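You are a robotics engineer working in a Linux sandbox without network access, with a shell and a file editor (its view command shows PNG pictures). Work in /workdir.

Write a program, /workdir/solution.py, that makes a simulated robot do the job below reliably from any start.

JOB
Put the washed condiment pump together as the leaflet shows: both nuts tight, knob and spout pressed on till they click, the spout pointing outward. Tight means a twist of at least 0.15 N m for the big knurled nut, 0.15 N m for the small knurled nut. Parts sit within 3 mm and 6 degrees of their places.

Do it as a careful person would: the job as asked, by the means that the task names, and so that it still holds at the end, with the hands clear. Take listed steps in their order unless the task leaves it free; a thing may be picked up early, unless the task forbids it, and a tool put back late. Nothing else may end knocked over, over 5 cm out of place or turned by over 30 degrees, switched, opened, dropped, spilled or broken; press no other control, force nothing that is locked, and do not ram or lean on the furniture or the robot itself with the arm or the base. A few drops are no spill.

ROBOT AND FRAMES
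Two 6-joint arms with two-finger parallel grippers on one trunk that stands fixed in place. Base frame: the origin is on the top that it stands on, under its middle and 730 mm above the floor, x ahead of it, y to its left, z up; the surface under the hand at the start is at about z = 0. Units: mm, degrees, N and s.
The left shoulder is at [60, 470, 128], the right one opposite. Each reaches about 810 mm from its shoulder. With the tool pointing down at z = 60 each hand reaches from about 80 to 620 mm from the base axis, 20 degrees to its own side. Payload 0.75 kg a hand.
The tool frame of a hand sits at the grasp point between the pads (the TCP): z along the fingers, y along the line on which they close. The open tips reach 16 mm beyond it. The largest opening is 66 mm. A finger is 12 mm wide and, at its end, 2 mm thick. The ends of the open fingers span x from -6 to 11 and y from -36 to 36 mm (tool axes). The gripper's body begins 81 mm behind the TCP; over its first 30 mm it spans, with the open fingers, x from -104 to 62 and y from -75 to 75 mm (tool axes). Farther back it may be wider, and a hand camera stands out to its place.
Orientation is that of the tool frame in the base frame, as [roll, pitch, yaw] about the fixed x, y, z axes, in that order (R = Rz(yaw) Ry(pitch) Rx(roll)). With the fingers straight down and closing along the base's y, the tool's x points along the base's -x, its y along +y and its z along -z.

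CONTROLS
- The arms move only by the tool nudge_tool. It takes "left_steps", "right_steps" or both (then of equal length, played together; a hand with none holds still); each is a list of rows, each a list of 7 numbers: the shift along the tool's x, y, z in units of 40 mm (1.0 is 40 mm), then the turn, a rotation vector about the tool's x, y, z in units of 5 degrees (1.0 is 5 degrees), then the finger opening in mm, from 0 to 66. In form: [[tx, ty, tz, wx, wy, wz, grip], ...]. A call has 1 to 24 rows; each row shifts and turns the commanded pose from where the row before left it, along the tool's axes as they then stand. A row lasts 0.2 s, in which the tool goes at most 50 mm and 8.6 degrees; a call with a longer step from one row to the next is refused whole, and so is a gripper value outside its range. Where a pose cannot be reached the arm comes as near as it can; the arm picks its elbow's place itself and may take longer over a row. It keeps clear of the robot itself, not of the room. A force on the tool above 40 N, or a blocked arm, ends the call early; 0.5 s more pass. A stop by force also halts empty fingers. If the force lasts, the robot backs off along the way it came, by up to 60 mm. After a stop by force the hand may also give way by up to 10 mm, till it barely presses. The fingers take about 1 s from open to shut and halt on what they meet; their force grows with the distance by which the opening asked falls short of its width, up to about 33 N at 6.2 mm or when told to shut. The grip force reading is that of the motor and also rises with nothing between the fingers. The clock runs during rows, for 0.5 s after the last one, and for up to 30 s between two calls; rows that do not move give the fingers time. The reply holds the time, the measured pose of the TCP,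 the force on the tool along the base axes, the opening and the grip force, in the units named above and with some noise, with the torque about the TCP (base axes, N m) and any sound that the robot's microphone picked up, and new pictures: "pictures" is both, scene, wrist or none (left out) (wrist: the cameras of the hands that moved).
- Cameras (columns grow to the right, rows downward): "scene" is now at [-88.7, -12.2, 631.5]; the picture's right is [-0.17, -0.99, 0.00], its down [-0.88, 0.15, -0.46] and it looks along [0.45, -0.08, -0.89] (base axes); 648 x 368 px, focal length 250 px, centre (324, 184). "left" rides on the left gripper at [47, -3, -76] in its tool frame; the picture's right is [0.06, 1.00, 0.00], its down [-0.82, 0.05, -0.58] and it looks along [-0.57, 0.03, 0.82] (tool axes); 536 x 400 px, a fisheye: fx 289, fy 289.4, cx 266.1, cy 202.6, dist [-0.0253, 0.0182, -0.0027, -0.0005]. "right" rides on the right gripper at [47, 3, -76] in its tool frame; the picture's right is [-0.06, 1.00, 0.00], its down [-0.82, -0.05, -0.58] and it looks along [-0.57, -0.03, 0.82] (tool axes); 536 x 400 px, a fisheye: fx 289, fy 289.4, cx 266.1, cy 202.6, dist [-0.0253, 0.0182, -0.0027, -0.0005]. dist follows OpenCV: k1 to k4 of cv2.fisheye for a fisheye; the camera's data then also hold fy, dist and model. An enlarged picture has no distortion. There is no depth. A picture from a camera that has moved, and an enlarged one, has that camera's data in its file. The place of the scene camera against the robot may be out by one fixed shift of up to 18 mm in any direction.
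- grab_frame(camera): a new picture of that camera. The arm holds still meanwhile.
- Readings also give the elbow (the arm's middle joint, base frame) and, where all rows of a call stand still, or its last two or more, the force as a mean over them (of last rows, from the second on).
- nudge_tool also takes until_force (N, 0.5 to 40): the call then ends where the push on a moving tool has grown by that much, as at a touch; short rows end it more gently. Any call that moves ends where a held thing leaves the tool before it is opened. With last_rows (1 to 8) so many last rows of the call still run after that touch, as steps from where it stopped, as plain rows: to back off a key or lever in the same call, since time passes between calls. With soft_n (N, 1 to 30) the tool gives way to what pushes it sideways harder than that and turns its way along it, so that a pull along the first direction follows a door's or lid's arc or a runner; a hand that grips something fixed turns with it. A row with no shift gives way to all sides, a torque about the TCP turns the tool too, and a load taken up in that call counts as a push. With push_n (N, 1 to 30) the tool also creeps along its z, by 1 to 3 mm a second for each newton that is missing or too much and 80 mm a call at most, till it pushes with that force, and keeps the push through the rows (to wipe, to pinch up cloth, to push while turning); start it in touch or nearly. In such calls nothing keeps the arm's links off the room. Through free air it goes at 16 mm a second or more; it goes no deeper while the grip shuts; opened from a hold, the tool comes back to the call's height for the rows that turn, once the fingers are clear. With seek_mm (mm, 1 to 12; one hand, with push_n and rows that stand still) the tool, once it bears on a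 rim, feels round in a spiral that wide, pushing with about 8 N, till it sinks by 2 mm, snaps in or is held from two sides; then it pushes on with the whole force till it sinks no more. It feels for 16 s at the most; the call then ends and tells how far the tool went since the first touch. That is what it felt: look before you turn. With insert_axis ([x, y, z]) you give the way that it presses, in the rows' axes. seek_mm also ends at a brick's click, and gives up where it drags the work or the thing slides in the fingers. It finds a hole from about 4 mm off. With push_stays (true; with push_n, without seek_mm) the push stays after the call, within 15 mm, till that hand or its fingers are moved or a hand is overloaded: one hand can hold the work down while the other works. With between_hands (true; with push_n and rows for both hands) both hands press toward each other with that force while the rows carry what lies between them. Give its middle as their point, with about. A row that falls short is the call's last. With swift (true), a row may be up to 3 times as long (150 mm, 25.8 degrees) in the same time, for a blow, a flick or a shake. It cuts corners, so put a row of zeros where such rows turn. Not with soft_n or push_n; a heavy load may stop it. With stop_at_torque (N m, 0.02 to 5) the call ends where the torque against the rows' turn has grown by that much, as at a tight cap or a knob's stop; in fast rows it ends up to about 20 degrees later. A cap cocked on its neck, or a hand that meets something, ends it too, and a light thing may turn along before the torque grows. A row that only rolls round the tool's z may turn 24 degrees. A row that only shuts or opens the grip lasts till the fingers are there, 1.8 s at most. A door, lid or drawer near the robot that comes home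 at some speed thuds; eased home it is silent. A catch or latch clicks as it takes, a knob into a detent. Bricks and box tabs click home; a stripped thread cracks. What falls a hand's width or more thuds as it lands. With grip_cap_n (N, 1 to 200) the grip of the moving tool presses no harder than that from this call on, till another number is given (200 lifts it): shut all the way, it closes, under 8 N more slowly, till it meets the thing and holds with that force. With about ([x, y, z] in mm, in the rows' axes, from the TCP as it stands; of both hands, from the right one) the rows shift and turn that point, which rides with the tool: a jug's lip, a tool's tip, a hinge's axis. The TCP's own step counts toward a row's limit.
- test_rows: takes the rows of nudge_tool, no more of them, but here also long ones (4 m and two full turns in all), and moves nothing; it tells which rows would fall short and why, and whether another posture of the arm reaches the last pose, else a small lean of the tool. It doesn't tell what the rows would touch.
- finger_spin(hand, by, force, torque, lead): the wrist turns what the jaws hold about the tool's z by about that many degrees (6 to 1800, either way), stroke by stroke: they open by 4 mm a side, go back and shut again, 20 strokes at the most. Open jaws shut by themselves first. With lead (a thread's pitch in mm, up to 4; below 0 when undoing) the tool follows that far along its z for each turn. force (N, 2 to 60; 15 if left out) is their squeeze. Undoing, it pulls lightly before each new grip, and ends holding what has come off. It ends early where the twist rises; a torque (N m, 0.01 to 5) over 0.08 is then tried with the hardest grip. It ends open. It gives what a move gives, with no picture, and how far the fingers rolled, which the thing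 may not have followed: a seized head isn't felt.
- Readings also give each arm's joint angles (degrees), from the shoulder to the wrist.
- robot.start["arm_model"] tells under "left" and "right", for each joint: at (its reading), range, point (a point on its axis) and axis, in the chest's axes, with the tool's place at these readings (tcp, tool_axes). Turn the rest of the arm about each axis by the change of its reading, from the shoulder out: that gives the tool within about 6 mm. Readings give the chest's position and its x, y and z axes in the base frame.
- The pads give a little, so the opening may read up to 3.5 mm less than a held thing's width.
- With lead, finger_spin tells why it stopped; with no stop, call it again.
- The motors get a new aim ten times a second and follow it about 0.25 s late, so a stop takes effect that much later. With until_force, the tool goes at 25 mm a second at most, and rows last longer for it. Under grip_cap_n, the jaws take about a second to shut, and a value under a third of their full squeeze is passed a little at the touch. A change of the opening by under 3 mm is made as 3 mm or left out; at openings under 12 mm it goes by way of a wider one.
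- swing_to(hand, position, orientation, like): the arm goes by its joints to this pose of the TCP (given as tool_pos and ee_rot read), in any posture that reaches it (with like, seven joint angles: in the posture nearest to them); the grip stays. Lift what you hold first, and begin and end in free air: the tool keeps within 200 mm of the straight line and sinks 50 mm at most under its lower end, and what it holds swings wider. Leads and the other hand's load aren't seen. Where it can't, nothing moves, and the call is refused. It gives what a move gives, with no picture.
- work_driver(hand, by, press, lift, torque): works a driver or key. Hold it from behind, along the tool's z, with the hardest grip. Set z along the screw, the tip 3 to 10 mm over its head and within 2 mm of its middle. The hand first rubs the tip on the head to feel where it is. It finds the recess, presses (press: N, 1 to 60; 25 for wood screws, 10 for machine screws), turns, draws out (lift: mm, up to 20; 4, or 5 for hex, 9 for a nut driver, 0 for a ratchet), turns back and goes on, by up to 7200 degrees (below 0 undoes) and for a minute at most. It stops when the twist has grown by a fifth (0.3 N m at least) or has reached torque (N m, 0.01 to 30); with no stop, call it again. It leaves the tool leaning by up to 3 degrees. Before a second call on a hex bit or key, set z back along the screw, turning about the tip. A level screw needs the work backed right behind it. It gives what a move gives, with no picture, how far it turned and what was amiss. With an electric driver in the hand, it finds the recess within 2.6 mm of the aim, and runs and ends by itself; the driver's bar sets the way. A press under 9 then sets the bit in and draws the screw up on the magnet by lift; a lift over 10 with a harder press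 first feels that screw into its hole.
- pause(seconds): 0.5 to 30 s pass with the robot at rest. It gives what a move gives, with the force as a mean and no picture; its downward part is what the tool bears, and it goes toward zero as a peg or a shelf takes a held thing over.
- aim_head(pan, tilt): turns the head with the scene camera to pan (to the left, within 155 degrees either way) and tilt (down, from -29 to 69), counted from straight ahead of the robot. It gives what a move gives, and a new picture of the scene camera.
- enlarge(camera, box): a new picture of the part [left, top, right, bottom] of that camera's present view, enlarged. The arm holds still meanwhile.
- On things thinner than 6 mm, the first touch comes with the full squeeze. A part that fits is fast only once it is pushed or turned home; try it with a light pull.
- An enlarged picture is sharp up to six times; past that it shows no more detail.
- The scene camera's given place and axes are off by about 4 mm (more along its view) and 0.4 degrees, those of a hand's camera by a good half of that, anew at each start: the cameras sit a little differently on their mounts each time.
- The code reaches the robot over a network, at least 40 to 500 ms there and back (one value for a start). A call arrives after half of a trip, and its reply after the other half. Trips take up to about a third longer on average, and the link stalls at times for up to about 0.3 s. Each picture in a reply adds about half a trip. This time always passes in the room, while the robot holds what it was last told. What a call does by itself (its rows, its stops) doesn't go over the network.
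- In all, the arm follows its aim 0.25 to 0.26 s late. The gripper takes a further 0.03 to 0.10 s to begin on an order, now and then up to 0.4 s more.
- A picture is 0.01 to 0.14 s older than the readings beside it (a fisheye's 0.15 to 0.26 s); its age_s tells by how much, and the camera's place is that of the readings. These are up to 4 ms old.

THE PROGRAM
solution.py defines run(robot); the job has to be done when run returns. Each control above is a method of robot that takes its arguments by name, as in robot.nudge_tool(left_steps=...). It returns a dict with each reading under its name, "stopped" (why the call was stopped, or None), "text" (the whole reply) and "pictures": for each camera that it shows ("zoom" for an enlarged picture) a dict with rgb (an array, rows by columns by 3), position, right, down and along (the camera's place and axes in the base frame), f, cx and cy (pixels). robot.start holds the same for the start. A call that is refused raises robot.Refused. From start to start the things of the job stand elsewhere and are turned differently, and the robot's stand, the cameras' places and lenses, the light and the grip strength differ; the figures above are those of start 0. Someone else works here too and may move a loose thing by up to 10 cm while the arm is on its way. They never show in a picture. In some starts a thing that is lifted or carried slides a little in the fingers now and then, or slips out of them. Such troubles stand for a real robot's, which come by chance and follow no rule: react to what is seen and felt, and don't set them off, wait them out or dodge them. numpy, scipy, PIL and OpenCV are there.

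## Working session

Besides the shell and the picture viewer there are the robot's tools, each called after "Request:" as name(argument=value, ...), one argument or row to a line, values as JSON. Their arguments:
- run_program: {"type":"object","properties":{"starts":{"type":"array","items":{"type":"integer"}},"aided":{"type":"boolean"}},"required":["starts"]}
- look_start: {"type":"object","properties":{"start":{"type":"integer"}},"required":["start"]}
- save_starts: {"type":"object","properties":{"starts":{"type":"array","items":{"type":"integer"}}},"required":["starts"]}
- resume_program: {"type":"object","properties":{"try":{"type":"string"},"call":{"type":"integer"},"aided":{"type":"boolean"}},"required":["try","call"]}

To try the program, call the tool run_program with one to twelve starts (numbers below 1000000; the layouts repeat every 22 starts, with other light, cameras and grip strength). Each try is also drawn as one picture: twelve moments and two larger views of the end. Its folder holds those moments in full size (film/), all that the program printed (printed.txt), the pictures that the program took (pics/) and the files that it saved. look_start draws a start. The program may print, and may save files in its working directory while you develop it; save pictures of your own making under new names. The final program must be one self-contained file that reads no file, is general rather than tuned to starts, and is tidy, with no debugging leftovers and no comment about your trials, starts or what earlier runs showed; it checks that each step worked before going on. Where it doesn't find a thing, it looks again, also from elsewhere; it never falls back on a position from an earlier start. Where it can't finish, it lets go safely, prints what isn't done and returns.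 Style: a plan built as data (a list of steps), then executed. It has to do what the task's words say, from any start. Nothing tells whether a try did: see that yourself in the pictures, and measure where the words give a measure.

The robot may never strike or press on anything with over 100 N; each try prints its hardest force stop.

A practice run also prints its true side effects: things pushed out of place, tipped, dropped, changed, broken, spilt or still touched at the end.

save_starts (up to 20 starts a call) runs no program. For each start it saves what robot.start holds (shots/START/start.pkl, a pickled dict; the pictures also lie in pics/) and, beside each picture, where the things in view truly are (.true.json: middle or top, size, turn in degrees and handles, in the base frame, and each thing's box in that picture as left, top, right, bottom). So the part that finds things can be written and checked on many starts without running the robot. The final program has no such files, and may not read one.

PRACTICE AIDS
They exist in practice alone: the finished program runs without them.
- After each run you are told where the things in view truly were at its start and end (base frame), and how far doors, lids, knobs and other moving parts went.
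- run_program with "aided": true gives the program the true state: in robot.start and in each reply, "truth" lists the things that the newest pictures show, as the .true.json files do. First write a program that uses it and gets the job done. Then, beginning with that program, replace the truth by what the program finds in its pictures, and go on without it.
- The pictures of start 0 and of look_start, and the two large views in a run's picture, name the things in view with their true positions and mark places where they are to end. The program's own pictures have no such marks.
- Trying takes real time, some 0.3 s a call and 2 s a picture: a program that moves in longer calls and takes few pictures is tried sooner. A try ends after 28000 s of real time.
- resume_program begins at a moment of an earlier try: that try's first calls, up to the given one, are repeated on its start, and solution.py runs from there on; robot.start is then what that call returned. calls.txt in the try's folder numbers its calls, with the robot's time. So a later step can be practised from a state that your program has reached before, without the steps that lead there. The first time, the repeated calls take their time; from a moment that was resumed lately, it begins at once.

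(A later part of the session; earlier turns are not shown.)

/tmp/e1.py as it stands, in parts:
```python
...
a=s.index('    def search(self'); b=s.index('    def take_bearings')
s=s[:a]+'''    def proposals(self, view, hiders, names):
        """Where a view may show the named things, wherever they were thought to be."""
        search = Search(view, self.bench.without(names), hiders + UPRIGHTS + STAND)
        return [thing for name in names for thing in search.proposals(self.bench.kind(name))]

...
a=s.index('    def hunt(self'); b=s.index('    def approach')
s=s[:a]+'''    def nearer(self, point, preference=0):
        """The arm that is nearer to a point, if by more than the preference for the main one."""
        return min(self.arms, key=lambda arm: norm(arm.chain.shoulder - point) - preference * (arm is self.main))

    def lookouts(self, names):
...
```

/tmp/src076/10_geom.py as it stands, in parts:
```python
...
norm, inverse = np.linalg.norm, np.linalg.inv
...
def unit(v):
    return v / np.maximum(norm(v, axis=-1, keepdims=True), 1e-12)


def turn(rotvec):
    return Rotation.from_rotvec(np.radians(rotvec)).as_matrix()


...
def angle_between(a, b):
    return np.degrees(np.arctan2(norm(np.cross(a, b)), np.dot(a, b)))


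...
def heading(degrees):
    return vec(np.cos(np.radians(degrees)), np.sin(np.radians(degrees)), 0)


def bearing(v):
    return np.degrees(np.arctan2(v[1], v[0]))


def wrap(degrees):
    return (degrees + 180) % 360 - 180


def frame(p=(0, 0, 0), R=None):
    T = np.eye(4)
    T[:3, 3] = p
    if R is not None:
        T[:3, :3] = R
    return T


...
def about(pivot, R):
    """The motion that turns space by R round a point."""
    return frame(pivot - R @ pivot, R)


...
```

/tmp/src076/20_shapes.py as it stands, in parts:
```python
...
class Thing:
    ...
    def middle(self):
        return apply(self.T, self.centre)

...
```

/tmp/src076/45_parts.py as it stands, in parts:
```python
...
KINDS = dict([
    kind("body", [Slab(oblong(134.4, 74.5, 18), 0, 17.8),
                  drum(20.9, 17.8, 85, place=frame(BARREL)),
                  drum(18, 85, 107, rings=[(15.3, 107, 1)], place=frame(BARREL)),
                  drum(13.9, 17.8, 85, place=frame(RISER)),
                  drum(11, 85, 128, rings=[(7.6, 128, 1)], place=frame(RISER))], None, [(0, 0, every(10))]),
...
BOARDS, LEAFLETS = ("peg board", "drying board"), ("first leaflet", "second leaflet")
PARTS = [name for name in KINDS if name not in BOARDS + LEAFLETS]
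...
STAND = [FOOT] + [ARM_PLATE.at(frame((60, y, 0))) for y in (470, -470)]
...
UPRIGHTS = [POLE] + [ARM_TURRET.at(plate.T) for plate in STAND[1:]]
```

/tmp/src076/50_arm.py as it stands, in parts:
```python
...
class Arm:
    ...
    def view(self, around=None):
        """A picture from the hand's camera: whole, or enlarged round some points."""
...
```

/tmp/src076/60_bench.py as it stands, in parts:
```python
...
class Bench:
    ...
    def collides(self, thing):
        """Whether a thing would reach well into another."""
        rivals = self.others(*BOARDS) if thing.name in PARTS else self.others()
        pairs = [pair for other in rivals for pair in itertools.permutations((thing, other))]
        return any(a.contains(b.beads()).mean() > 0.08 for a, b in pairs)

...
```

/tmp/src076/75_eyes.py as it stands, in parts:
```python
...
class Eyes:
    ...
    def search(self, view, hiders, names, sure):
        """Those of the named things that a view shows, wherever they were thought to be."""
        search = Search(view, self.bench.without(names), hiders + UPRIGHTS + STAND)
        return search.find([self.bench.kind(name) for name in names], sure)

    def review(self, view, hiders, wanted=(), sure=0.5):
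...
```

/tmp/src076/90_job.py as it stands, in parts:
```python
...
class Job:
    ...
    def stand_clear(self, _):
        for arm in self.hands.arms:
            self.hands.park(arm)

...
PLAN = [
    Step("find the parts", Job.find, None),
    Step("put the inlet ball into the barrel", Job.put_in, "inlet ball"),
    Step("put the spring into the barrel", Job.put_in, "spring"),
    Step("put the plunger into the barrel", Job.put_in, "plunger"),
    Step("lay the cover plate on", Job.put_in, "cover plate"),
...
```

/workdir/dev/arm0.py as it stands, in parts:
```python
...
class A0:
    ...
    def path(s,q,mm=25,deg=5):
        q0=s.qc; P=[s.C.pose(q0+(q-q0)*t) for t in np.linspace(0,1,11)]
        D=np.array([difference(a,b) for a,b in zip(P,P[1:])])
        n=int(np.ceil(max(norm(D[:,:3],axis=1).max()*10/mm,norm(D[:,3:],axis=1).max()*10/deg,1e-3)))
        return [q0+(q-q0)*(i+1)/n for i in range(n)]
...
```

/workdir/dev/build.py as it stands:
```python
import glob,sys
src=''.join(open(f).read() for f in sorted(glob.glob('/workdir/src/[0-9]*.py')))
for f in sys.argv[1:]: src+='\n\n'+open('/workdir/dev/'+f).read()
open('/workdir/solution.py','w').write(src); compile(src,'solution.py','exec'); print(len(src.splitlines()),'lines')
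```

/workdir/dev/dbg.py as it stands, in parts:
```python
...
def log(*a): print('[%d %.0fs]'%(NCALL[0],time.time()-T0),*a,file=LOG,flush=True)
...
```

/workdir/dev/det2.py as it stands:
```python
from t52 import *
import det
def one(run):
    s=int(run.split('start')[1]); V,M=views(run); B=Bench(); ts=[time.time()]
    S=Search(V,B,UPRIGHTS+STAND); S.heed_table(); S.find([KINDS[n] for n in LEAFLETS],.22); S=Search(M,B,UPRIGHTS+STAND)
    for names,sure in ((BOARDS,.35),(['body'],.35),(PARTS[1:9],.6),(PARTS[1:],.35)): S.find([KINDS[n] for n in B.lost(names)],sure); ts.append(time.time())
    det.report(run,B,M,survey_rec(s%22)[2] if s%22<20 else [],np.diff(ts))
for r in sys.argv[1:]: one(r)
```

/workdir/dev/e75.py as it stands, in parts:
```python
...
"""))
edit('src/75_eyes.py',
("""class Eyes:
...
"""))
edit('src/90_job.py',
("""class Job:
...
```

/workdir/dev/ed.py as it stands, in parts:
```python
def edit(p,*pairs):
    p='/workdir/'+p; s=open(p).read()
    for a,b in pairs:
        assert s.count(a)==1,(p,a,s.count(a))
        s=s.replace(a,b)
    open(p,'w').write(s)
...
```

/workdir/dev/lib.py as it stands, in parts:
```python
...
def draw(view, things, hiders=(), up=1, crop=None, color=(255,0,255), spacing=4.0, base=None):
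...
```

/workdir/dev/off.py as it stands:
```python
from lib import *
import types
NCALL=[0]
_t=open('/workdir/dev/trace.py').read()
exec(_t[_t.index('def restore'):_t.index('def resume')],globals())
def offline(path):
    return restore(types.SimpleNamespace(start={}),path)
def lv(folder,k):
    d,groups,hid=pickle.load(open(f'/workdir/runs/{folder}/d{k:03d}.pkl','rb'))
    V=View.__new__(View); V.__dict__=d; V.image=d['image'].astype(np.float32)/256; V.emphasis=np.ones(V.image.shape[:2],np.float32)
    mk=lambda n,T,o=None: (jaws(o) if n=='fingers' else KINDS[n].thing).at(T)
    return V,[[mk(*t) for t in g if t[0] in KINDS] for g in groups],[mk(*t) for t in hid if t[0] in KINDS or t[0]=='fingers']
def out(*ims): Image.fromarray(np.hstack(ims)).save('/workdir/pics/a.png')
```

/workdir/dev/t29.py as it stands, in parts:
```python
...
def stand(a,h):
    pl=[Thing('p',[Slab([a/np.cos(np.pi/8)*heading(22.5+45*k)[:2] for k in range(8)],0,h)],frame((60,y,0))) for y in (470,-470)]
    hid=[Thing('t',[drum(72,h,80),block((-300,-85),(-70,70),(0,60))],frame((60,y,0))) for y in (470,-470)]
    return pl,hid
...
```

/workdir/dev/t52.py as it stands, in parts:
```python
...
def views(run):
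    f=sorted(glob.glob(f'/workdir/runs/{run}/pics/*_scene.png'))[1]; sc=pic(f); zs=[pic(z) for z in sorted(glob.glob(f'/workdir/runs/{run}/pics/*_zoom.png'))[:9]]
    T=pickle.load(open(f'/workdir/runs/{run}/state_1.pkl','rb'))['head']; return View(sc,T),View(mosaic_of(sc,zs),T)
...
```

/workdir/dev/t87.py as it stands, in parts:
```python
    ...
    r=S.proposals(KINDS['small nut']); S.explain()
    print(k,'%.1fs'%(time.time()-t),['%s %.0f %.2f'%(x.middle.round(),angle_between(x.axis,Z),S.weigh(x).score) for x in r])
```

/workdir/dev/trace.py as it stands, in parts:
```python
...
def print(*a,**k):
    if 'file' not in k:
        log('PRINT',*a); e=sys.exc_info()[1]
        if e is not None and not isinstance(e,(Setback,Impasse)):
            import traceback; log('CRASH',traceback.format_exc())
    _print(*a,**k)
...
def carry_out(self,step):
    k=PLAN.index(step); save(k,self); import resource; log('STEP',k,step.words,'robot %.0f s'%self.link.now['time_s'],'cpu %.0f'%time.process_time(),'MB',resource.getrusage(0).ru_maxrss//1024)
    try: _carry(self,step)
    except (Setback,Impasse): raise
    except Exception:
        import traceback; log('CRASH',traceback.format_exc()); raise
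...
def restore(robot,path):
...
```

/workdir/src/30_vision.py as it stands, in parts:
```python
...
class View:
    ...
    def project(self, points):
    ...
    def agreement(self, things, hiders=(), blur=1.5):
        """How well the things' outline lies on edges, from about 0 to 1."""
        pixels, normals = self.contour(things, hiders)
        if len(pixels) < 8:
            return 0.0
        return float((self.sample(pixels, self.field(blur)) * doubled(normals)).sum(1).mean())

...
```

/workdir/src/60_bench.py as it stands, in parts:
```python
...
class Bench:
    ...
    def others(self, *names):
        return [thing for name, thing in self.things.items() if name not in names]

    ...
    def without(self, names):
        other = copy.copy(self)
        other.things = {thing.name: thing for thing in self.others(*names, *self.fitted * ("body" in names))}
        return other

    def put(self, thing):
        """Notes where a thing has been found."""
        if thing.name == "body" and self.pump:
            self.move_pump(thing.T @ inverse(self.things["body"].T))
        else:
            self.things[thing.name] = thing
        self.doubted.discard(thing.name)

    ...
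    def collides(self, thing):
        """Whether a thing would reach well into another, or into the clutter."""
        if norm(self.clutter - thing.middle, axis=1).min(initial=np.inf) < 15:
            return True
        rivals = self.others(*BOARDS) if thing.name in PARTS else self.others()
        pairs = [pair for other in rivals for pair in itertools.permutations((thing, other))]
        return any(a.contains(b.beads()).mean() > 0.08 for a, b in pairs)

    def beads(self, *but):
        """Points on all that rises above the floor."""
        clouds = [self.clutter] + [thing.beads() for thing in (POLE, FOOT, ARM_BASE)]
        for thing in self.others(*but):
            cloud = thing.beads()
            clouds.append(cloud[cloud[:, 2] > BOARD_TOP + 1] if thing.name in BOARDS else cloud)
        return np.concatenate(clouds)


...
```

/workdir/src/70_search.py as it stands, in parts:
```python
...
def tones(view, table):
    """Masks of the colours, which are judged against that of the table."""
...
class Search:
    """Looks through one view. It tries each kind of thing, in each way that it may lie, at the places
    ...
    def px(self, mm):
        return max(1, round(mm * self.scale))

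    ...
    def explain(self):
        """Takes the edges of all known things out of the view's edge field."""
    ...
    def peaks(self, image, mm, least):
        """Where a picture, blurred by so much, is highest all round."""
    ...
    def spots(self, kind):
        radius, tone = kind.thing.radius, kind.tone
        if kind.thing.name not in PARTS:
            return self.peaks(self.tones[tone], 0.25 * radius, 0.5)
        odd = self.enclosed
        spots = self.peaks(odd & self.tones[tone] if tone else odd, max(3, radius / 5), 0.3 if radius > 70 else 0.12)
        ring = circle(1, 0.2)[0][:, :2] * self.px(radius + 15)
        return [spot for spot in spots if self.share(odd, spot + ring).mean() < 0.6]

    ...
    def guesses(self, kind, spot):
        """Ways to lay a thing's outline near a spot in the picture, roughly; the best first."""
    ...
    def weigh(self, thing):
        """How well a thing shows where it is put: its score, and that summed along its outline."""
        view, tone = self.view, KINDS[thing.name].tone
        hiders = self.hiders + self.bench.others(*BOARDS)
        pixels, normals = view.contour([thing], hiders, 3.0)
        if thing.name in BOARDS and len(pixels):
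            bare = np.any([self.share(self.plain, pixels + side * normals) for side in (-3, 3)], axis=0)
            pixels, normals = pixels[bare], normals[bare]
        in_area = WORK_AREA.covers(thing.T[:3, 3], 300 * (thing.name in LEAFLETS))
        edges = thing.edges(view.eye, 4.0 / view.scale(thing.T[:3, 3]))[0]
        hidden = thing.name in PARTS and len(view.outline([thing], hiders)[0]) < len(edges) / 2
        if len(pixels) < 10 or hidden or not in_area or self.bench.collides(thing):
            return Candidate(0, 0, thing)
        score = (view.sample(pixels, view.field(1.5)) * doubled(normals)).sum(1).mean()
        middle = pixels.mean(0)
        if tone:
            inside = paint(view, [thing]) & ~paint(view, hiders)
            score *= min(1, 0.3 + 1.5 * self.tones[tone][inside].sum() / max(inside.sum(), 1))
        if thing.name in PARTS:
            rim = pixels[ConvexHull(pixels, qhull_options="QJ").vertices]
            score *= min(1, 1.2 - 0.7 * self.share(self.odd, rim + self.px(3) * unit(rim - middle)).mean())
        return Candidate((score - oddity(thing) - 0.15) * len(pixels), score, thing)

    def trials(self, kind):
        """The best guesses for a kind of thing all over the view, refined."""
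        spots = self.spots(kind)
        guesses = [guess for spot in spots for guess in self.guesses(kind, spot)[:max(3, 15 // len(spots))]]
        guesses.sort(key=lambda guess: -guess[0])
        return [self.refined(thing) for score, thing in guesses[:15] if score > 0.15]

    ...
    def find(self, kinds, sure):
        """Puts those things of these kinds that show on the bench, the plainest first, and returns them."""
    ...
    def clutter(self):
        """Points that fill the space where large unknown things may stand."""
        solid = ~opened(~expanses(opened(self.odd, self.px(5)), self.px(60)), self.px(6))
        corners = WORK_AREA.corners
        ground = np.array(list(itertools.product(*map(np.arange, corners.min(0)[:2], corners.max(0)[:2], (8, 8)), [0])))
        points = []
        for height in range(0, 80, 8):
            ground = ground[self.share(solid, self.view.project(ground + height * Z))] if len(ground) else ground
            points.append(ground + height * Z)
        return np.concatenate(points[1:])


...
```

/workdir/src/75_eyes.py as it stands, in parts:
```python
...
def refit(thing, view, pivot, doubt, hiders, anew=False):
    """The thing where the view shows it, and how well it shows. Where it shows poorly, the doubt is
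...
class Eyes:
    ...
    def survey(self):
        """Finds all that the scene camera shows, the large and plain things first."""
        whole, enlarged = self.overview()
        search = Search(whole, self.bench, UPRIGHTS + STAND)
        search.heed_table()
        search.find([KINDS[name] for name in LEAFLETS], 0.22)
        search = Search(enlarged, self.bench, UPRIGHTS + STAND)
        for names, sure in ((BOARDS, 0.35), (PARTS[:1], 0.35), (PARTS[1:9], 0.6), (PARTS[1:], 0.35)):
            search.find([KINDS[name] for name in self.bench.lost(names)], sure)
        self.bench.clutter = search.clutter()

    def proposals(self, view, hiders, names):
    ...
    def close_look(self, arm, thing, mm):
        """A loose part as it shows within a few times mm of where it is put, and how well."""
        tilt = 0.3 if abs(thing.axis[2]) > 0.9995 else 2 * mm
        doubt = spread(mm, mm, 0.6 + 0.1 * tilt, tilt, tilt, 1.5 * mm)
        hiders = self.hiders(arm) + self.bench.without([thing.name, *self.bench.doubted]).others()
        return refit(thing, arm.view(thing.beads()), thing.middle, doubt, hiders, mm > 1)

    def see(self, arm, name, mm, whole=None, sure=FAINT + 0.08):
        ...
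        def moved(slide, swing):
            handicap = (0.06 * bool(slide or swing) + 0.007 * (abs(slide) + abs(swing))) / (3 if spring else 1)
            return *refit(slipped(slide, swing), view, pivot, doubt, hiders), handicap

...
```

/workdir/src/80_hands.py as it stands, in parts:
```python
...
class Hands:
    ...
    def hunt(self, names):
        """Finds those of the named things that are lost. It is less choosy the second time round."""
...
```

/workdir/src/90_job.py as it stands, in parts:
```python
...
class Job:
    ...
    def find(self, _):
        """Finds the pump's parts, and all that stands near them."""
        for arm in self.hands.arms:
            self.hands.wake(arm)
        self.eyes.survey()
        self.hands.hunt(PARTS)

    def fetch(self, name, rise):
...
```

```bash
cd /workdir; cat > dev/p41.py <<'E'
def fake(J,names,rng):
    H,B=J.hands,J.bench
    for name in names:
        old=B.things[name]; shift=heading(rng.uniform(0,360))*rng.uniform(60,200)
        B.put(old.moved(frame(shift)@about(old.middle,turn(Z*rng.uniform(-90,90))))); B.doubted.add(name); n0=NCALL[0]
        try: H.hunt([name]); t=B.things[name]; log('HUNTED',name,t.middle-old.middle,'ang %.0f'%angle_between(t.axis,old.axis),'yaw %.0f'%wrap(bearing(t.T[:3,0])-bearing(old.T[:3,0])),'calls',NCALL[0]-n0)
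        except Impasse as e: log('HUNT FAILED',name); B.put(old)
def run(robot):
    J=restore(robot,'076_start3306/state_r209.pkl')
    for step in PLAN[5:7]: J.carry_out(step)
    fake(J,['big nut','body','outlet ball','spout','knob','first collar'],np.random.default_rng(1))
    J.stand_clear(None)
E
python dev/build.py dbg.py trace.py p41.py
```

```text
2814 lines
```

Request:
resume_program(
  try="076_start3306",
  call=209,
)

```text
start 3306: the program ran to its end; ended at 920 s after 254 calls; force stops 0; side effects: none; picture: runs/078_start3306/film.png
truly, at the start (base frame, mm): pump body middle [297.0, -144.0, 64.0], turned -32.0 degrees; inlet ball middle [476.0, 141.0, 10.0], turned 178.0 degrees; outlet ball middle [176.0, 45.0, 7.0], turned 77.0 degrees; spring middle [413.0, 199.0, 29.0], turned 106.0 degrees; plunger middle [264.0, 141.0, 49.0], turned -150.0 degrees; cover plate middle [438.0, -405.0, 24.0], turned -92.0 degrees; portion collar middle [312.0, -261.0, 8.0], turned -109.0 degrees; portion collar middle [224.0, -257.0, 8.0], turned 37.0 degrees; big knurled nut middle [124.0, -161.0, 11.0], turned -44.0 degrees; small knurled nut middle [461.0, -161.0, 7.0], turned 41.0 degrees; plunger knob middle [473.0, -243.0, 13.0], turned -2.0 degrees; pump spout middle [156.0, -35.0, 17.0], turned -74.0 degrees; peg board middle [344.0, 35.0, 16.0], turned -90.0 degrees; divider middle [334.0, 215.0, 36.0], turned -90.0 degrees; divider middle [334.0, 248.0, 36.0], turned -90.0 degrees; divider middle [334.0, 281.0, 36.0], turned -90.0 degrees
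truly, at the end (base frame, mm): pump body middle [296.0, -145.0, 64.0], turned -34.0 degrees; inlet ball middle [268.0, -127.0, 28.0], turned -141.0 degrees; outlet ball middle [176.0, 45.0, 7.0], turned 77.0 degrees; spring middle [269.0, -127.0, 47.0], turned 146.0 degrees; plunger middle [269.0, -127.0, 125.0], turned -65.0 degrees; cover plate middle [297.0, -145.0, 89.0], turned -34.0 degrees; portion collar middle [312.0, -261.0, 8.0], turned -109.0 degrees; portion collar middle [224.0, -257.0, 8.0], turned 37.0 degrees; big knurled nut middle [124.0, -161.0, 11.0], turned -44.0 degrees; small knurled nut middle [327.0, -166.0, 100.0], turned 17.0 degrees; plunger knob middle [473.0, -243.0, 13.0], turned -2.0 degrees; pump spout middle [156.0, -35.0, 17.0], turned -74.0 degrees; divider middle [334.0, 380.0, 36.0], turned -90.0 degrees; label dispenser middle [304.0, 540.0, 35.0], turned -90.0 degrees; divider middle [334.0, 347.0, 36.0], turned -90.0 degrees; drying board middle [364.0, -403.0, 10.0], turned -92.0 degrees
put the small nut on the riser: the small nut has sunk past the thread, so it is upside down
```

```bash
cd /workdir; grep -E "HUNT|PROPOSE|close_look|REVIEW|PRINT|STEP|PLAN|CRASH" runs/078_start3306/log.txt | cut -c1-190
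```

```text
[209 281s] STEP 5 put the small nut on the riser robot 442 s cpu 1 MB 84
[212 286s] PROPOSE small nut 0s -> [ 415. -184.   17.] tilt 90 a0.51 d001_find.jpg
[213 288s]   close_look small nut 0.77 [-0.03 -0.1   0.62  0.14 -0.47 -0.  ] [ 415. -184.   17.] d002_close_look_small_nut.jpg
[213 288s] REVIEW PUT small nut [ 415. -184.   17.] tilt 90 was [ 437. -149.    7.]
[216 292s]   close_look small nut 0.75 [-0.31  0.11 -0.08 -0.1   0.31 -0.03] [ 414. -184.   17.] d003_close_look_small_nut.jpg
[216 293s] PROPOSE small nut 0s -> [ 418. -183.    7.] tilt 0 a0.23 d004_find.jpg
[217 294s]   close_look small nut 0.20 [-2.13 -0.85 -0.08  0.05  0.02  0.  ] [ 416. -184.    7.] d005_close_look_small_nut.jpg
[217 298s] PLAN small nut direct right cost 8.9 open 49 tilt 80.0 [39. 34. 80.  1. 74. 21.] [  22.   32.  100.   65.   97. -134.] [ 414. -184.   17.] [ 328. -163.  101.]
[220 304s]   close_look small nut 0.77 [-0.02 -0.56 -0.14 -0.02  0.06  0.01] [ 414. -184.   17.] d006_close_look_small_nut.jpg
[220 305s] PROPOSE small nut 0s -> [ 415. -184.   17.] tilt 87 a0.44 d007_find.jpg
[221 306s]   close_look small nut 0.51 [-1.28  4.58  2.48  0.84 -0.11 -3.13] [ 413. -180.   19.] d008_close_look_small_nut.jpg
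[224 310s]   close_look small nut 0.76 [ 0.09  0.16  0.03  0.01 -0.05  0.01] [ 415. -184.   17.] d009_close_look_small_nut.jpg
[269 423s] PRINT put the small nut on the riser: the small nut has sunk past the thread, so it is upside down
[271 435s] PLAN small nut relay right cost 24.2 open 49 tilt 140.0 [ 29.   9. 134.  17.  72.  20.] [119.   6. 147. -50.  65. 155.] [ 180. -330.    8.] [ 113. -270.   16.]
[274 444s]   close_look small nut 0.80 [ 0.56  0.34 -0.16 -0.05  0.06  0.  ] [ 180. -330.    8.] d025_close_look_small_nut.jpg
[274 445s] PROPOSE small nut 1s -> [ 180. -330.    7.] tilt 0 a0.76 d026_find.jpg
[275 446s]   close_look small nut 0.82 [-0.04  0.16  0.06 -0.06  0.15  0.01] [ 180. -330.    7.] d027_close_look_small_nut.jpg
[278 450s]   close_look small nut 0.80 [-0.07  0.32  0.09 -0.04  0.04  0.  ] [ 180. -330.    7.] d028_close_look_small_nut.jpg
[306 481s] PLAN small nut direct right cost 3.8 open 49 tilt 50.0 [ 48.   9. 135.  26.  69.  31.] [  33.   32.   78.   34.  103. -131.] [ 120. -270.   16.] [ 328. -163.  101.]
[318 494s]   close_look small nut 0.82 [ 0.52 -4.35  0.19 -0.    0.07  0.2 ] [ 120. -275.   16.] d031_close_look_small_nut.jpg
[318 495s] PROPOSE small nut 0s -> [ 121. -275.   17.] tilt 90 a0.61 d032_find.jpg
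[319 496s]   close_look small nut 0.82 [-0.14 -0.14  0.11 -0.   -0.01 -0.12] [ 120. -275.   17.] d033_close_look_small_nut.jpg
[322 500s]   close_look small nut 0.82 [ 0.11  0.12  0.14  0.   -0.05 -0.14] [ 120. -275.   17.] d034_close_look_small_nut.jpg
[340 543s] STEP 6 tighten the small nut robot 691 s cpu 55 MB 174
[392 660s] PROPOSE big nut 1s -> [ 124. -161.   11.] tilt 0 a0.68; [444. -11.  19.] tilt 23 a0.57 d051_find.jpg
[393 662s]   close_look big nut 0.86 [ 0.19 -0.33  0.07 -0.03  0.19  0.01] [ 124. -161.   11.] d052_close_look_big_nut.jpg
[394 663s]   close_look big nut 0.64 [ 6.71 -6.95  1.75  0.07  1.61  0.03] [451. -18.  20.] d053_close_look_big_nut.jpg
[394 663s] REVIEW PUT big nut [ 124. -161.   11.] tilt 0 was [ -69. -175.   11.]
[397 668s]   close_look big nut 0.75 [-0.28 -0.04  0.08  0.14 -0.08 -0.1 ] [ 123. -161.   11.] d054_close_look_big_nut.jpg
[397 668s] HUNTED big nut [ 0.11 -0.15  0.15] ang 0 yaw -0 calls 11
[399 674s] PROPOSE body 2s -> [ 295. -146.   87.] tilt 0 a0.29 d056_find.jpg
[400 676s]   close_look body 0.72 [ 0.63  1.05 -0.28 -0.04  0.1  -2.26] [ 296. -145.   87.] d057_close_look_body.jpg
[400 676s] REVIEW PUT body [ 295. -145.   64.] tilt 0 was [ 394. -178.   64.]
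[403 681s]   close_look body 0.43 [-0.56  0.01  0.51  0.06  0.07 -0.05] [ 295. -145.   64.] d058_close_look_body.jpg
[403 683s] PROPOSE body 2s -> [ 295. -146.   87.] tilt 0 a0.61 d059_find.jpg
[404 685s]   close_look body 0.80 [ 0.01  0.27 -0.36 -0.    0.22  0.07] [ 296. -145.   87.] d060_close_look_body.jpg
[404 685s] HUNTED body [-0.17 -0.04 -0.44] ang 0 yaw -0 calls 7
[406 689s] PROPOSE outlet ball 0s -> [176.  45.   7.] tilt 0 a0.00 d061_find.jpg
[407 690s]   close_look outlet ball 0.87 [-0.23  0.09 -0.06  0.   -0.    0.  ] [175.  45.   7.] d062_close_look_outlet_ball.jpg
[407 690s] REVIEW PUT outlet ball [175.  45.   7.] tilt 0 was [230. -59.   7.]
[412 694s]   close_look outlet ball 0.88 [-0.26  0.11 -0.03 -0.   -0.    0.  ] [175.  45.   7.] d063_close_look_outlet_ball.jpg
[412 694s] HUNTED outlet ball [-0.27  0.43 -0.1 ] ang 0 yaw 0 calls 8
[416 700s] PROPOSE spout 1s ->  d064_find.jpg
[428 716s] PROPOSE spout 4s -> [155. -35.  19.] tilt 178 a0.63; [ 667. -597.   11.] tilt 90 a0.27 d065_find.jpg
[430 725s] PROPOSE spout 2s -> [155. -35.  18.] tilt 178 a0.47 d066_find.jpg
[430 725s] PROPOSE outlet ball 0s -> [175.  45.   7.] tilt 0 a0.85 d067_find.jpg
[431 727s]   close_look spout 0.74 [-0.44  0.35 -0.69 -0.03 -0.91 -0.16] [154. -35.  18.] d068_close_look_spout.jpg
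[432 728s]   close_look outlet ball 0.85 [-0.4  -0.65 -0.1   0.   -0.   -0.  ] [175.  45.   7.] d069_close_look_outlet_ball.jpg
[432 728s] REVIEW PUT outlet ball [175.  45.   7.] tilt 0 was [175.  45.   7.]
[432 728s] REVIEW PUT spout [154. -35.  18.] tilt 178 was [318.  -6.  19.]
[435 732s]   close_look spout 0.70 [ 0.04  0.05  0.36 -0.08  0.36  0.55] [155. -35.  18.] d070_close_look_spout.jpg
[435 734s] PROPOSE spout 2s -> [155. -35.  19.] tilt 178 a0.57 d071_find.jpg
[436 737s]   close_look spout 0.72 [-0.31 -0.03 -0.17  0.17  0.69  0.15] [155. -35.  18.] d072_close_look_spout.jpg
[436 737s] HUNTED spout [-0.11 -0.   -0.43] ang 1 yaw 1 calls 24
[438 742s] PROPOSE knob 1s ->  d073_find.jpg
[449 756s] PROPOSE knob 3s -> [ 473. -243.   13.] tilt 0 a0.74; [ 347. -607.   13.] tilt 0 a0.32; [ 184. -608.   13.] tilt 0 a0.28; [ 287. -612.   13.] tilt 0 a0.28 d074_find.jpg
[451 763s] PROPOSE knob 1s -> [ 473. -244.   13.] tilt 0 a0.88 d075_find.jpg
[452 764s]   close_look knob 0.88 [-0.44  0.16 -0.08  0.07 -0.02  0.  ] [ 472. -243.   13.] d076_close_look_knob.jpg
[452 764s] REVIEW PUT knob [ 472. -243.   13.] tilt 0 was [391. -94.  13.]
[455 769s]   close_look knob 0.90 [ 0.13 -0.15  0.02  0.    0.01  0.  ] [ 472. -244.   13.] d077_close_look_knob.jpg
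[455 769s] HUNTED knob [-0.33 -0.3  -0.06] ang 0 yaw 0 calls 19
[457 774s] PROPOSE first collar 1s -> [ 223. -257.    8.] tilt 0 a0.88 d078_find.jpg
[457 774s] PROPOSE outlet ball 0s ->  d079_find.jpg
[458 776s]   close_look first collar 0.93 [-0.2  -0.23  0.05  0.27 -0.04  0.  ] [ 222. -258.    8.] d080_close_look_first_collar.jpg
[458 776s] REVIEW PUT first collar [ 222. -258.    8.] tilt 0 was [ 148. -234.    8.]
[461 780s]   close_look first collar 0.92 [ 0.11 -0.1   0.06 -0.01  0.22  0.26] [ 223. -258.    8.] d081_close_look_first_collar.jpg
[461 780s] HUNTED first collar [-0.58 -0.66  0.11] ang 0 yaw 0 calls 6
```

```bash
cd /workdir/dev; export OMP_NUM_THREADS=1 OPENBLAS_NUM_THREADS=1; L=$(cd ../runs; ls -d 07[2346]_* | while read r; do [ -f $r/state_1.pkl ] && echo $r; done); echo $L | wc -w; time (echo $L | tr ' ' '\n' | xargs -P2 -n3 timeout 560 python det2.py > /tmp/det_new.txt 2>&1); sort /tmp/det_new.txt | cut -c1-230
```

```text
40
Still running in the background as job /tmp/bash_jobs.1000/87746bd2f527 (pid 928).
```

```bash
cat /tmp/bash_jobs.1000/87746bd2f527/stdout
```

```text
40
072_start2201 [ 6.  2. 10.  9.] second collar MISSING; leaflet [ 473. -187.    0.] 0.47
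072_start2202 [ 6.  3. 10. 15.] knob [-3.  1. -0.] tilt 91/98 a0.40; spout [-0.  0. -1.] tilt 85/106 a0.60
072_start2203 [ 8.  3. 11. 14.] 
072_start2207 [ 7.  3. 10. 11.] 
072_start2210 [ 6.  2.  9. 11.] spout [-5. -1.  2.] tilt 87/92 a0.61
072_start2213 [ 7.  3. 12. 10.] 
072_start2214 [ 8.  4. 11. 16.] 
072_start2217 [ 7.  3. 12. 12.] 
072_start2218 [ 6.  2.  9. 12.] spring [-2. -5.  0.] tilt 89/90 a0.46
072_start2219 [ 6.  3. 10. 11.] second collar MISSING
073_start2200 [ 6.  3. 12. 12.] 
073_start2204 [ 7.  2. 10.  9.] inlet ball [ 5.  1. -1.] tilt 0/0 a0.66; leaflet [ 494. -173.    0.] 0.37
073_start2205 [ 7.  2.  9. 10.] 
073_start2208 [ 7.  3. 11. 11.] 
073_start2211 [ 6.  3. 10. 10.] 
073_start2212 [ 6.  3. 10. 11.] knob [0. 4. 3.] tilt 58/0 a0.65
073_start2215 [ 5.  3. 10. 11.] 
073_start2223 [ 6.  2. 11. 11.] second collar MISSING
073_start2228 [ 6.  4.  9. 12.] 
073_start2231 [ 6.  3. 11. 11.] plunger [-4. -2.  2.] tilt 99/96 a0.68
074_start2216 [ 6.  2. 12. 10.] 
074_start2220 [ 7.  3.  9. 11.] 
074_start2221 [ 7.  3. 10. 12.] 
074_start2224 [ 6.  3. 10. 15.] 
074_start2225 [ 9.  3. 10. 13.] 
074_start2226 [ 7.  3. 11. 10.] 
074_start2229 [ 7.  2. 11. 10.] 
074_start2232 [ 7.  3.  9. 11.] cover plate MISSING
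074_start2235 [ 7.  3. 10. 10.] 
074_start2245 [ 9.  3. 10. 13.] second collar MISSING
076_start3301 [ 7.  2.  9. 13.] second collar MISSING
076_start3302 [ 6.  2.  8. 12.] spout [-0.  0. -1.] tilt 88/106 a0.56
076_start3303 [ 7.  3. 10. 13.] 
076_start3306 [ 7.  3. 10. 10.] 
076_start3310 [ 7.  3.  9. 11.] 
076_start3313 [ 6.  3. 10. 11.] drying board [-5.  2. -0.] tilt 0/0 a0.64
076_start3314 [ 7.  2. 11.  9.] spout [ 1. -1. -5.] tilt 79/79 a0.66
076_start3317 [ 7.  2. 10. 12.] 
076_start3318 [ 7.  2.  9. 12.] second collar [0. 1. 1.] tilt 34/28 a0.91
076_start3319 [ 9.  3.  9. 10.] second collar MISSING; small nut [ 63. 573.   0.] tilt 0/0 a0.62; spring MISSING
```

```bash
cd /workdir; for r in 074_start2232 074_start2245 072_start2201 073_start2212; do echo $r; grep FIND runs/$r/log.txt | sed -n 4,7p | cut -c1-420; done; cd dev; cat > t88.py <<'E'
from t52 import *
run=sys.argv[1]; name=sys.argv[2]; V,M=views(run); J=offline(run+'/state_1.pkl'); B=J.bench.without([name]); B.clutter=np.zeros((0,3))
S=Search(M,B,UPRIGHTS+STAND); S.explain(); true=J.bench.things[name]; print('true',true.middle,S.weigh(true)[:2],M.agreement([true],B.others(*BOARDS)))
kind=KINDS[name]; spots=S.spots(kind); print(spots,M.project(true.middle))
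for sp in spots:
    print(sp,[('%.2f'%s,t.middle.round().tolist(),round(bearing(t.T[:3,0]))) for s,t in S.guesses(kind,sp)[:4]])
for t in S.trials(kind): print(t.middle.round(),round(bearing(t.T[:3,0])),S.weigh(t)[:2])
im=draw(M,[true],(),1,crop=60); u=M.project(true.middle)[0].astype(int); a=np.clip(M.image,0,255).astype(np.uint8); a[S.enclosed&S.tones['black']]=(255,0,0)
out(cv2.resize(im,(500,500)),cv2.resize(a[max(u[1]-200,0):u[1]+200,max(u[0]-200,0):u[0]+200],(500,500)))
E
python t88.py 074_start2232 'cover plate'
```

```text
074_start2232
[14 122s] FIND 8 0.6 11s -> big nut [ 208. -137.   11.] tilt 0 a0.80; small nut [ 337. -403.   15.] tilt 0 a0.81; first collar [ 525. -411.    8.] tilt 0 a0.87; knob [ 168. -310.   13.] tilt 0 a0.85; second collar [ 354. -489.   12.] tilt 25 a0.77; outlet ball [259. 152.   7.] tilt 0 a0.83 
[14 183s] FIND 5 0.35 15s -> spring [176.  22.  29.] tilt 0 a0.70; plunger [568. 107.  49.] tilt 0 a0.68; spout [499. 156.  11.] tilt 91 a0.67; inlet ball [444.  25.  18.] tilt 0 a0.60 d004_find.jpg
[24 206s] FIND ['cover plate'] 0.5 1s -> cover plate [ 421. -383.   24.] tilt 0 a0.68 d005_find.jpg
[184 955s] FIND ['spring'] 0.5 1s ->  d110_find.jpg
074_start2245
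[14 131s] FIND 8 0.6 12s -> small nut [ 124. -242.    7.] tilt 0 a0.85; big nut [ 215. -497.   16.] tilt 13 a0.66; first collar [ 389. -261.    8.] tilt 0 a0.88; knob [ 360. -165.   13.] tilt 0 a0.70; inlet ball [  49. -101.   10.] tilt 0 a0.93; outlet ball [309. -61.   7.] tilt 0 a0.71 
[14 191s] FIND 5 0.35 16s -> plunger [202. -26.  57.] tilt 0 a0.71; cover plate [ 389. -392.   24.] tilt 0 a0.62; spring [ 257. -260.   29.] tilt 0 a0.57; spout [459. 120.  19.] tilt 179 a0.59 d004_find.jpg
[24 213s] FIND ['second collar'] 0.5 0s ->  d005_find.jpg
[35 248s] FIND ['second collar'] 0.5 1s ->  d006_find.jpg
072_start2201
[14 196s] FIND 8 0.6 10s -> cover plate [ 391. -393.   24.] tilt 0 a0.69; small nut [ 124. -242.    7.] tilt 0 a0.82; big nut [ 215. -498.   16.] tilt 13 a0.75; knob [ 361. -165.   13.] tilt 0 a0.84; first collar [ 390. -261.    8.] tilt 0 a0.76; inlet ball [  49. -101.   10.] tilt 0 a0.93; outlet ball [309. -61.   7.] tilt 0 a0.79 
[14 258s] FIND 4 0.35 12s -> spring [ 258. -260.   29.] tilt 0 a0.68; plunger [202. -26.  57.] tilt 0 a0.73; spout [460. 120.  19.] tilt 179 a0.63 d004_find.jpg
[24 285s] FIND ['second collar'] 0.5 0s ->  d005_find.jpg
[35 319s] FIND ['second collar'] 0.5 1s ->  d006_find.jpg
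073_start2212
[14 59s] FIND 8 0.6 12s -> big nut [ 189. -166.   11.] tilt 0 a0.81; small nut [ 133. -342.    7.] tilt 0 a0.89; first collar [ 265. -244.    8.] tilt 0 a0.88; second collar [ 268. -294.   16.] tilt 2 a0.86; knob [ 563. -433.   17.] tilt 61 a0.66; inlet ball [450. 142.  10.] tilt 0 a0.67; outlet ball [405. 203.   7.] tilt 0 a0.67 
[14 115s] FIND 4 0.35 14s -> cover plate [ 418. -385.   24.] tilt 0 a0.63; plunger [215. 145.  49.] tilt 0 a0.70; spring [ 210. -109.   14.] tilt 90 a0.52; spout [272.  59.  19.] tilt 91 a0.58 d004_find.jpg
[82 359s] FIND ['spring'] 0.3 1s -> spring [ 210. -109.   14.] tilt 89 a0.49 d019_find.jpg
[256 876s] FIND ['big nut'] 0.3 0s -> big nut [ 189. -167.   11.] tilt 0 a0.63 d085_find.jpg
true [ 421.38 -383.28   24.02] (np.float64(154.19921311817225), np.float64(0.6075644306177218)) 0.6267030239105225
[array([332, 549]), array([1158,  325])] [[1231.14  316.72]]
[332 549] [('0.35', [315.0, 273.0, 4.0], -90), ('0.34', [315.0, 273.0, 4.0], 90), ('0.27', [362.0, 245.0, 4.0], 6), ('0.26', [361.0, 243.0, 4.0], -174)]
[1158  325] [('0.38', [437.0, -365.0, 4.0], 90), ('0.37', [438.0, -382.0, 4.0], -90), ('0.36', [442.0, -328.0, 4.0], 84), ('0.35', [433.0, -328.0, 4.0], 96)]
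[ 431. -363.   12.] 91 (np.float64(36.20184699793033), np.float64(0.2571060562068945))
[ 421. -380.   24.] -89 (np.float64(102.25060849240855), np.float64(0.44724014096630393))
[ 426. -318.   24.] 81 (np.float64(13.541548394258198), np.float64(0.18947973292786646))
[ 420. -317.   24.] 91 (np.float64(34.950969731482814), np.float64(0.25130715864197917))
[312. 275.   4.] -90 (np.float64(50.03557813167572), np.float32(0.2852313))
[312. 275.   4.] 90 (np.float64(54.23504386544228), np.float32(0.2977794))
[ 429. -318.   24.] 76 (np.float64(1.6962661003115378), np.float64(0.15514020030397435))
[ 427. -380.   24.] -97 (np.float64(20.512577010418276), np.float64(0.21104933634053058))
[ 418. -352.   24.] -85 (np.float64(6.006721041829855), np.float64(0.16746139837741236))
[358. 244.   4.] 4 (np.float64(-15.199217337713174), np.float64(0.10789690488168095))
[362. 243.   4.] -174 (np.float64(-17.973503106818857), np.float64(0.0997946840591652))
[362. 308.   4.] -180 (np.float64(-8.045166233356879), np.float64(0.12733755990603696))
[362. 305.   4.] 0 (np.float64(-2.5330765755529976), np.float64(0.14284441645324011))
[315. 274.   4.] 93 (np.float64(37.62101057767868), np.float32(0.25278965))
```

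View /workdir/pics/a.png

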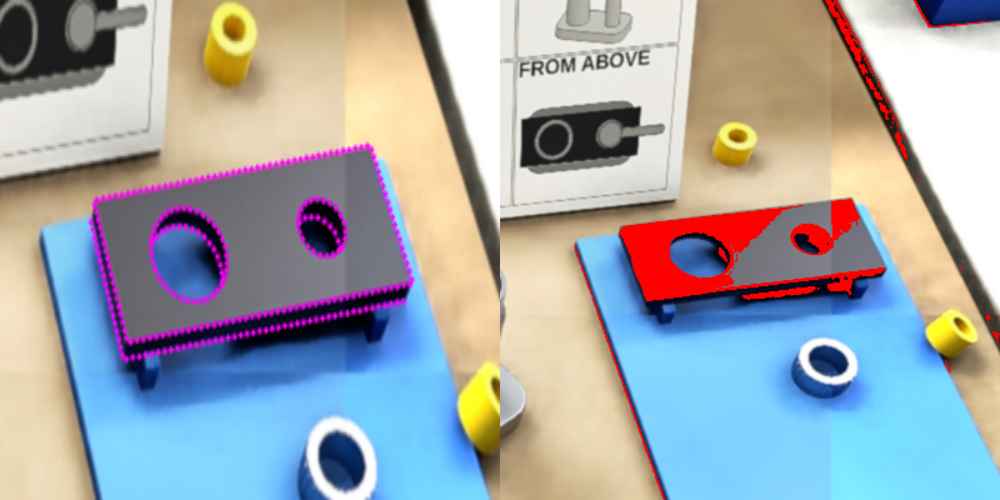

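```bash
cd /workdir; cat > /tmp/e3.py <<'E'
import sys; sys.path.insert(0,'/workdir/dev')
from ed import edit
edit('src/60_bench.py',
('''        """Whether a thing would reach well into another, or into the clutter."""
        if norm(self.clutter - thing.middle, axis=1).min(initial=np.inf) < 15:
            return True
''','''        """Whether a thing would reach well into another."""
'''),
('''    def beads(self, *but):''','''    def suspicion(self, thing):
        """What is held against a find amid the clutter, where much looks like a part."""
        return 0.15 * (norm(self.clutter - thing.middle, axis=1).min(initial=np.inf) < 15)

    def beads(self, *but):'''))
edit('src/70_search.py',
('''        odd = self.enclosed
        spots = self.peaks(odd & self.tones[tone] if tone else odd, max(3, radius / 5), 0.3 if radius > 70 else 0.12)
''','''        odd, large = self.enclosed, radius > 70
        mask = odd & self.tones[tone] if tone and not large else odd
        spots = self.peaks(mask, max(3, radius / 5), 0.3 if large else 0.12)
'''),
('''rim + self.px(3) * unit(rim - middle)).mean())
''','''rim + self.px(3) * unit(rim - middle)).mean())
            score -= self.bench.suspicion(thing)
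'''),
('''        """Points that fill the space where large unknown things may stand."""
''','''        """Points that fill the space where large unknown things may stand."""
        self.explain()
'''))
edit('src/75_eyes.py',
('''        return refit(thing, arm.view(thing.beads()), thing.middle, doubt, hiders, mm > 1)
''','''        seen, score = refit(thing, arm.view(thing.beads()), thing.middle, doubt, hiders, mm > 1)
        return seen, score - self.bench.suspicion(seen)
'''),
('''        """Finds all that the scene camera shows, the large and plain things first."""''',
 '''        """Finds all that the scene camera shows, the large and plain things first. Returns the search."""'''),
('''        self.bench.clutter = search.clutter()
''','''        return search
'''))
edit('src/90_job.py',
('''        self.eyes.survey()
        self.hands.hunt(PARTS)
''','''        search = self.eyes.survey()
        self.bench.clutter = search.clutter()
        self.hands.hunt(PARTS)
        self.bench.clutter = search.clutter()
'''))
E
python /tmp/e3.py; cd dev; export OMP_NUM_THREADS=1 OPENBLAS_NUM_THREADS=1; cat > t89.py <<'E'
from t52 import *
for run in sys.argv[1:]:
    V,M=views(run); J=offline(run+'/state_1.pkl'); B=J.bench.without(PARTS[1:]); B.clutter=np.zeros((0,3))
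    S=Search(M,B,UPRIGHTS+STAND); true=J.bench.things['cover plate']; r=S.find([KINDS['cover plate']],.35); S.bench=J.bench.without(PARTS[1:]); S.bench.clutter=B.clutter; S.explain()
    print(run[-4:],*[(t.middle-true.middle).round(0) for t in r],*['%.0f %.2f'%(wrap(bearing(t.T[:3,0])-bearing(true.T[:3,0])),S.weigh(t).score) for t in r],flush=True)
E
L=$(cd ../runs; ls -d 07[2346]_* | while read r; do [ -f $r/state_1.pkl ] && echo $r; done); echo $L | tr ' ' '\n' | xargs -P2 -n10 python t89.py | sort | paste - - - 
```

```text
2200 [-0.  0.  0.] -0 0.58	2201 [-0.  0. -0.] 0 0.60	2202 [-0.  0. -0.] 0 0.56
2203 [ 0.  0. -0.] -0 0.58	2204 [-0.  0.  0.] -0 0.61	2205 [-0.  0. -0.] 0 0.60
2207 [0. 0. 0.] -0 0.56	2208 [0. 0. 0.] 0 0.57	2210 [-0.  0. -0.] 0 0.60
2211 [-0.  0.  0.] -0 0.56	2212 [ 0. -0. -0.] -0 0.55	2213 [-0.  0.  0.] -0 0.55
2214 [-0.  0.  0.] -0 0.62	2215 [-0.  0.  0.] -0 0.58	2216 [-0. -0. -0.] -0 0.59
2217 [-0.  0. -0.] 0 0.59	2218 [ 0. -0. -0.] -0 0.59	2219 [-0.  0.  0.] -0 0.56
2220 [ 0.  0. -0.] 0 0.56	2221 [ 0.  0. -0.] 0 0.56	2223 [0. 0. 0.] 0 0.55
2224 [-0.  0. -0.] -0 0.55	2225 [ 0.  0. -0.] -0 0.54	2226 [-0.  0.  0.] -0 0.53
2228 [ 0. -0. -0.] -0 0.53	2229 [-0.  0.  0.] 0 0.54	2231 [-0.  0. -0.] -0 0.58
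2232 [-0. -0.  0.] 0 0.61	2235 [ 0.  0. -0.] 0 0.58	2245 [-0.  0. -0.] -0 0.52
3301 [0. 0. 0.] 0 0.57	3302 [-0.  0.  0.] 0 0.63	3303 [0. 0. 0.] 0 0.55
3306 [-0.  0.  0.] -0 0.60	3310 [-0.  0. -0.] -0 0.56	3313 [ 0.  0. -0.] 0 0.50
3314 [-0.  0. -0.] -0 0.59	3317 [ 0. -0.  0.] 0 0.52	3318 [-0. -0.  0.] 0 0.56
3319 [ 0. -0. -0.] 0 0.48		
```

```bash
cd /workdir; python dev/build.py dbg.py trace.py; awk 'length>120' src/*.py
```

```text
2808 lines
```

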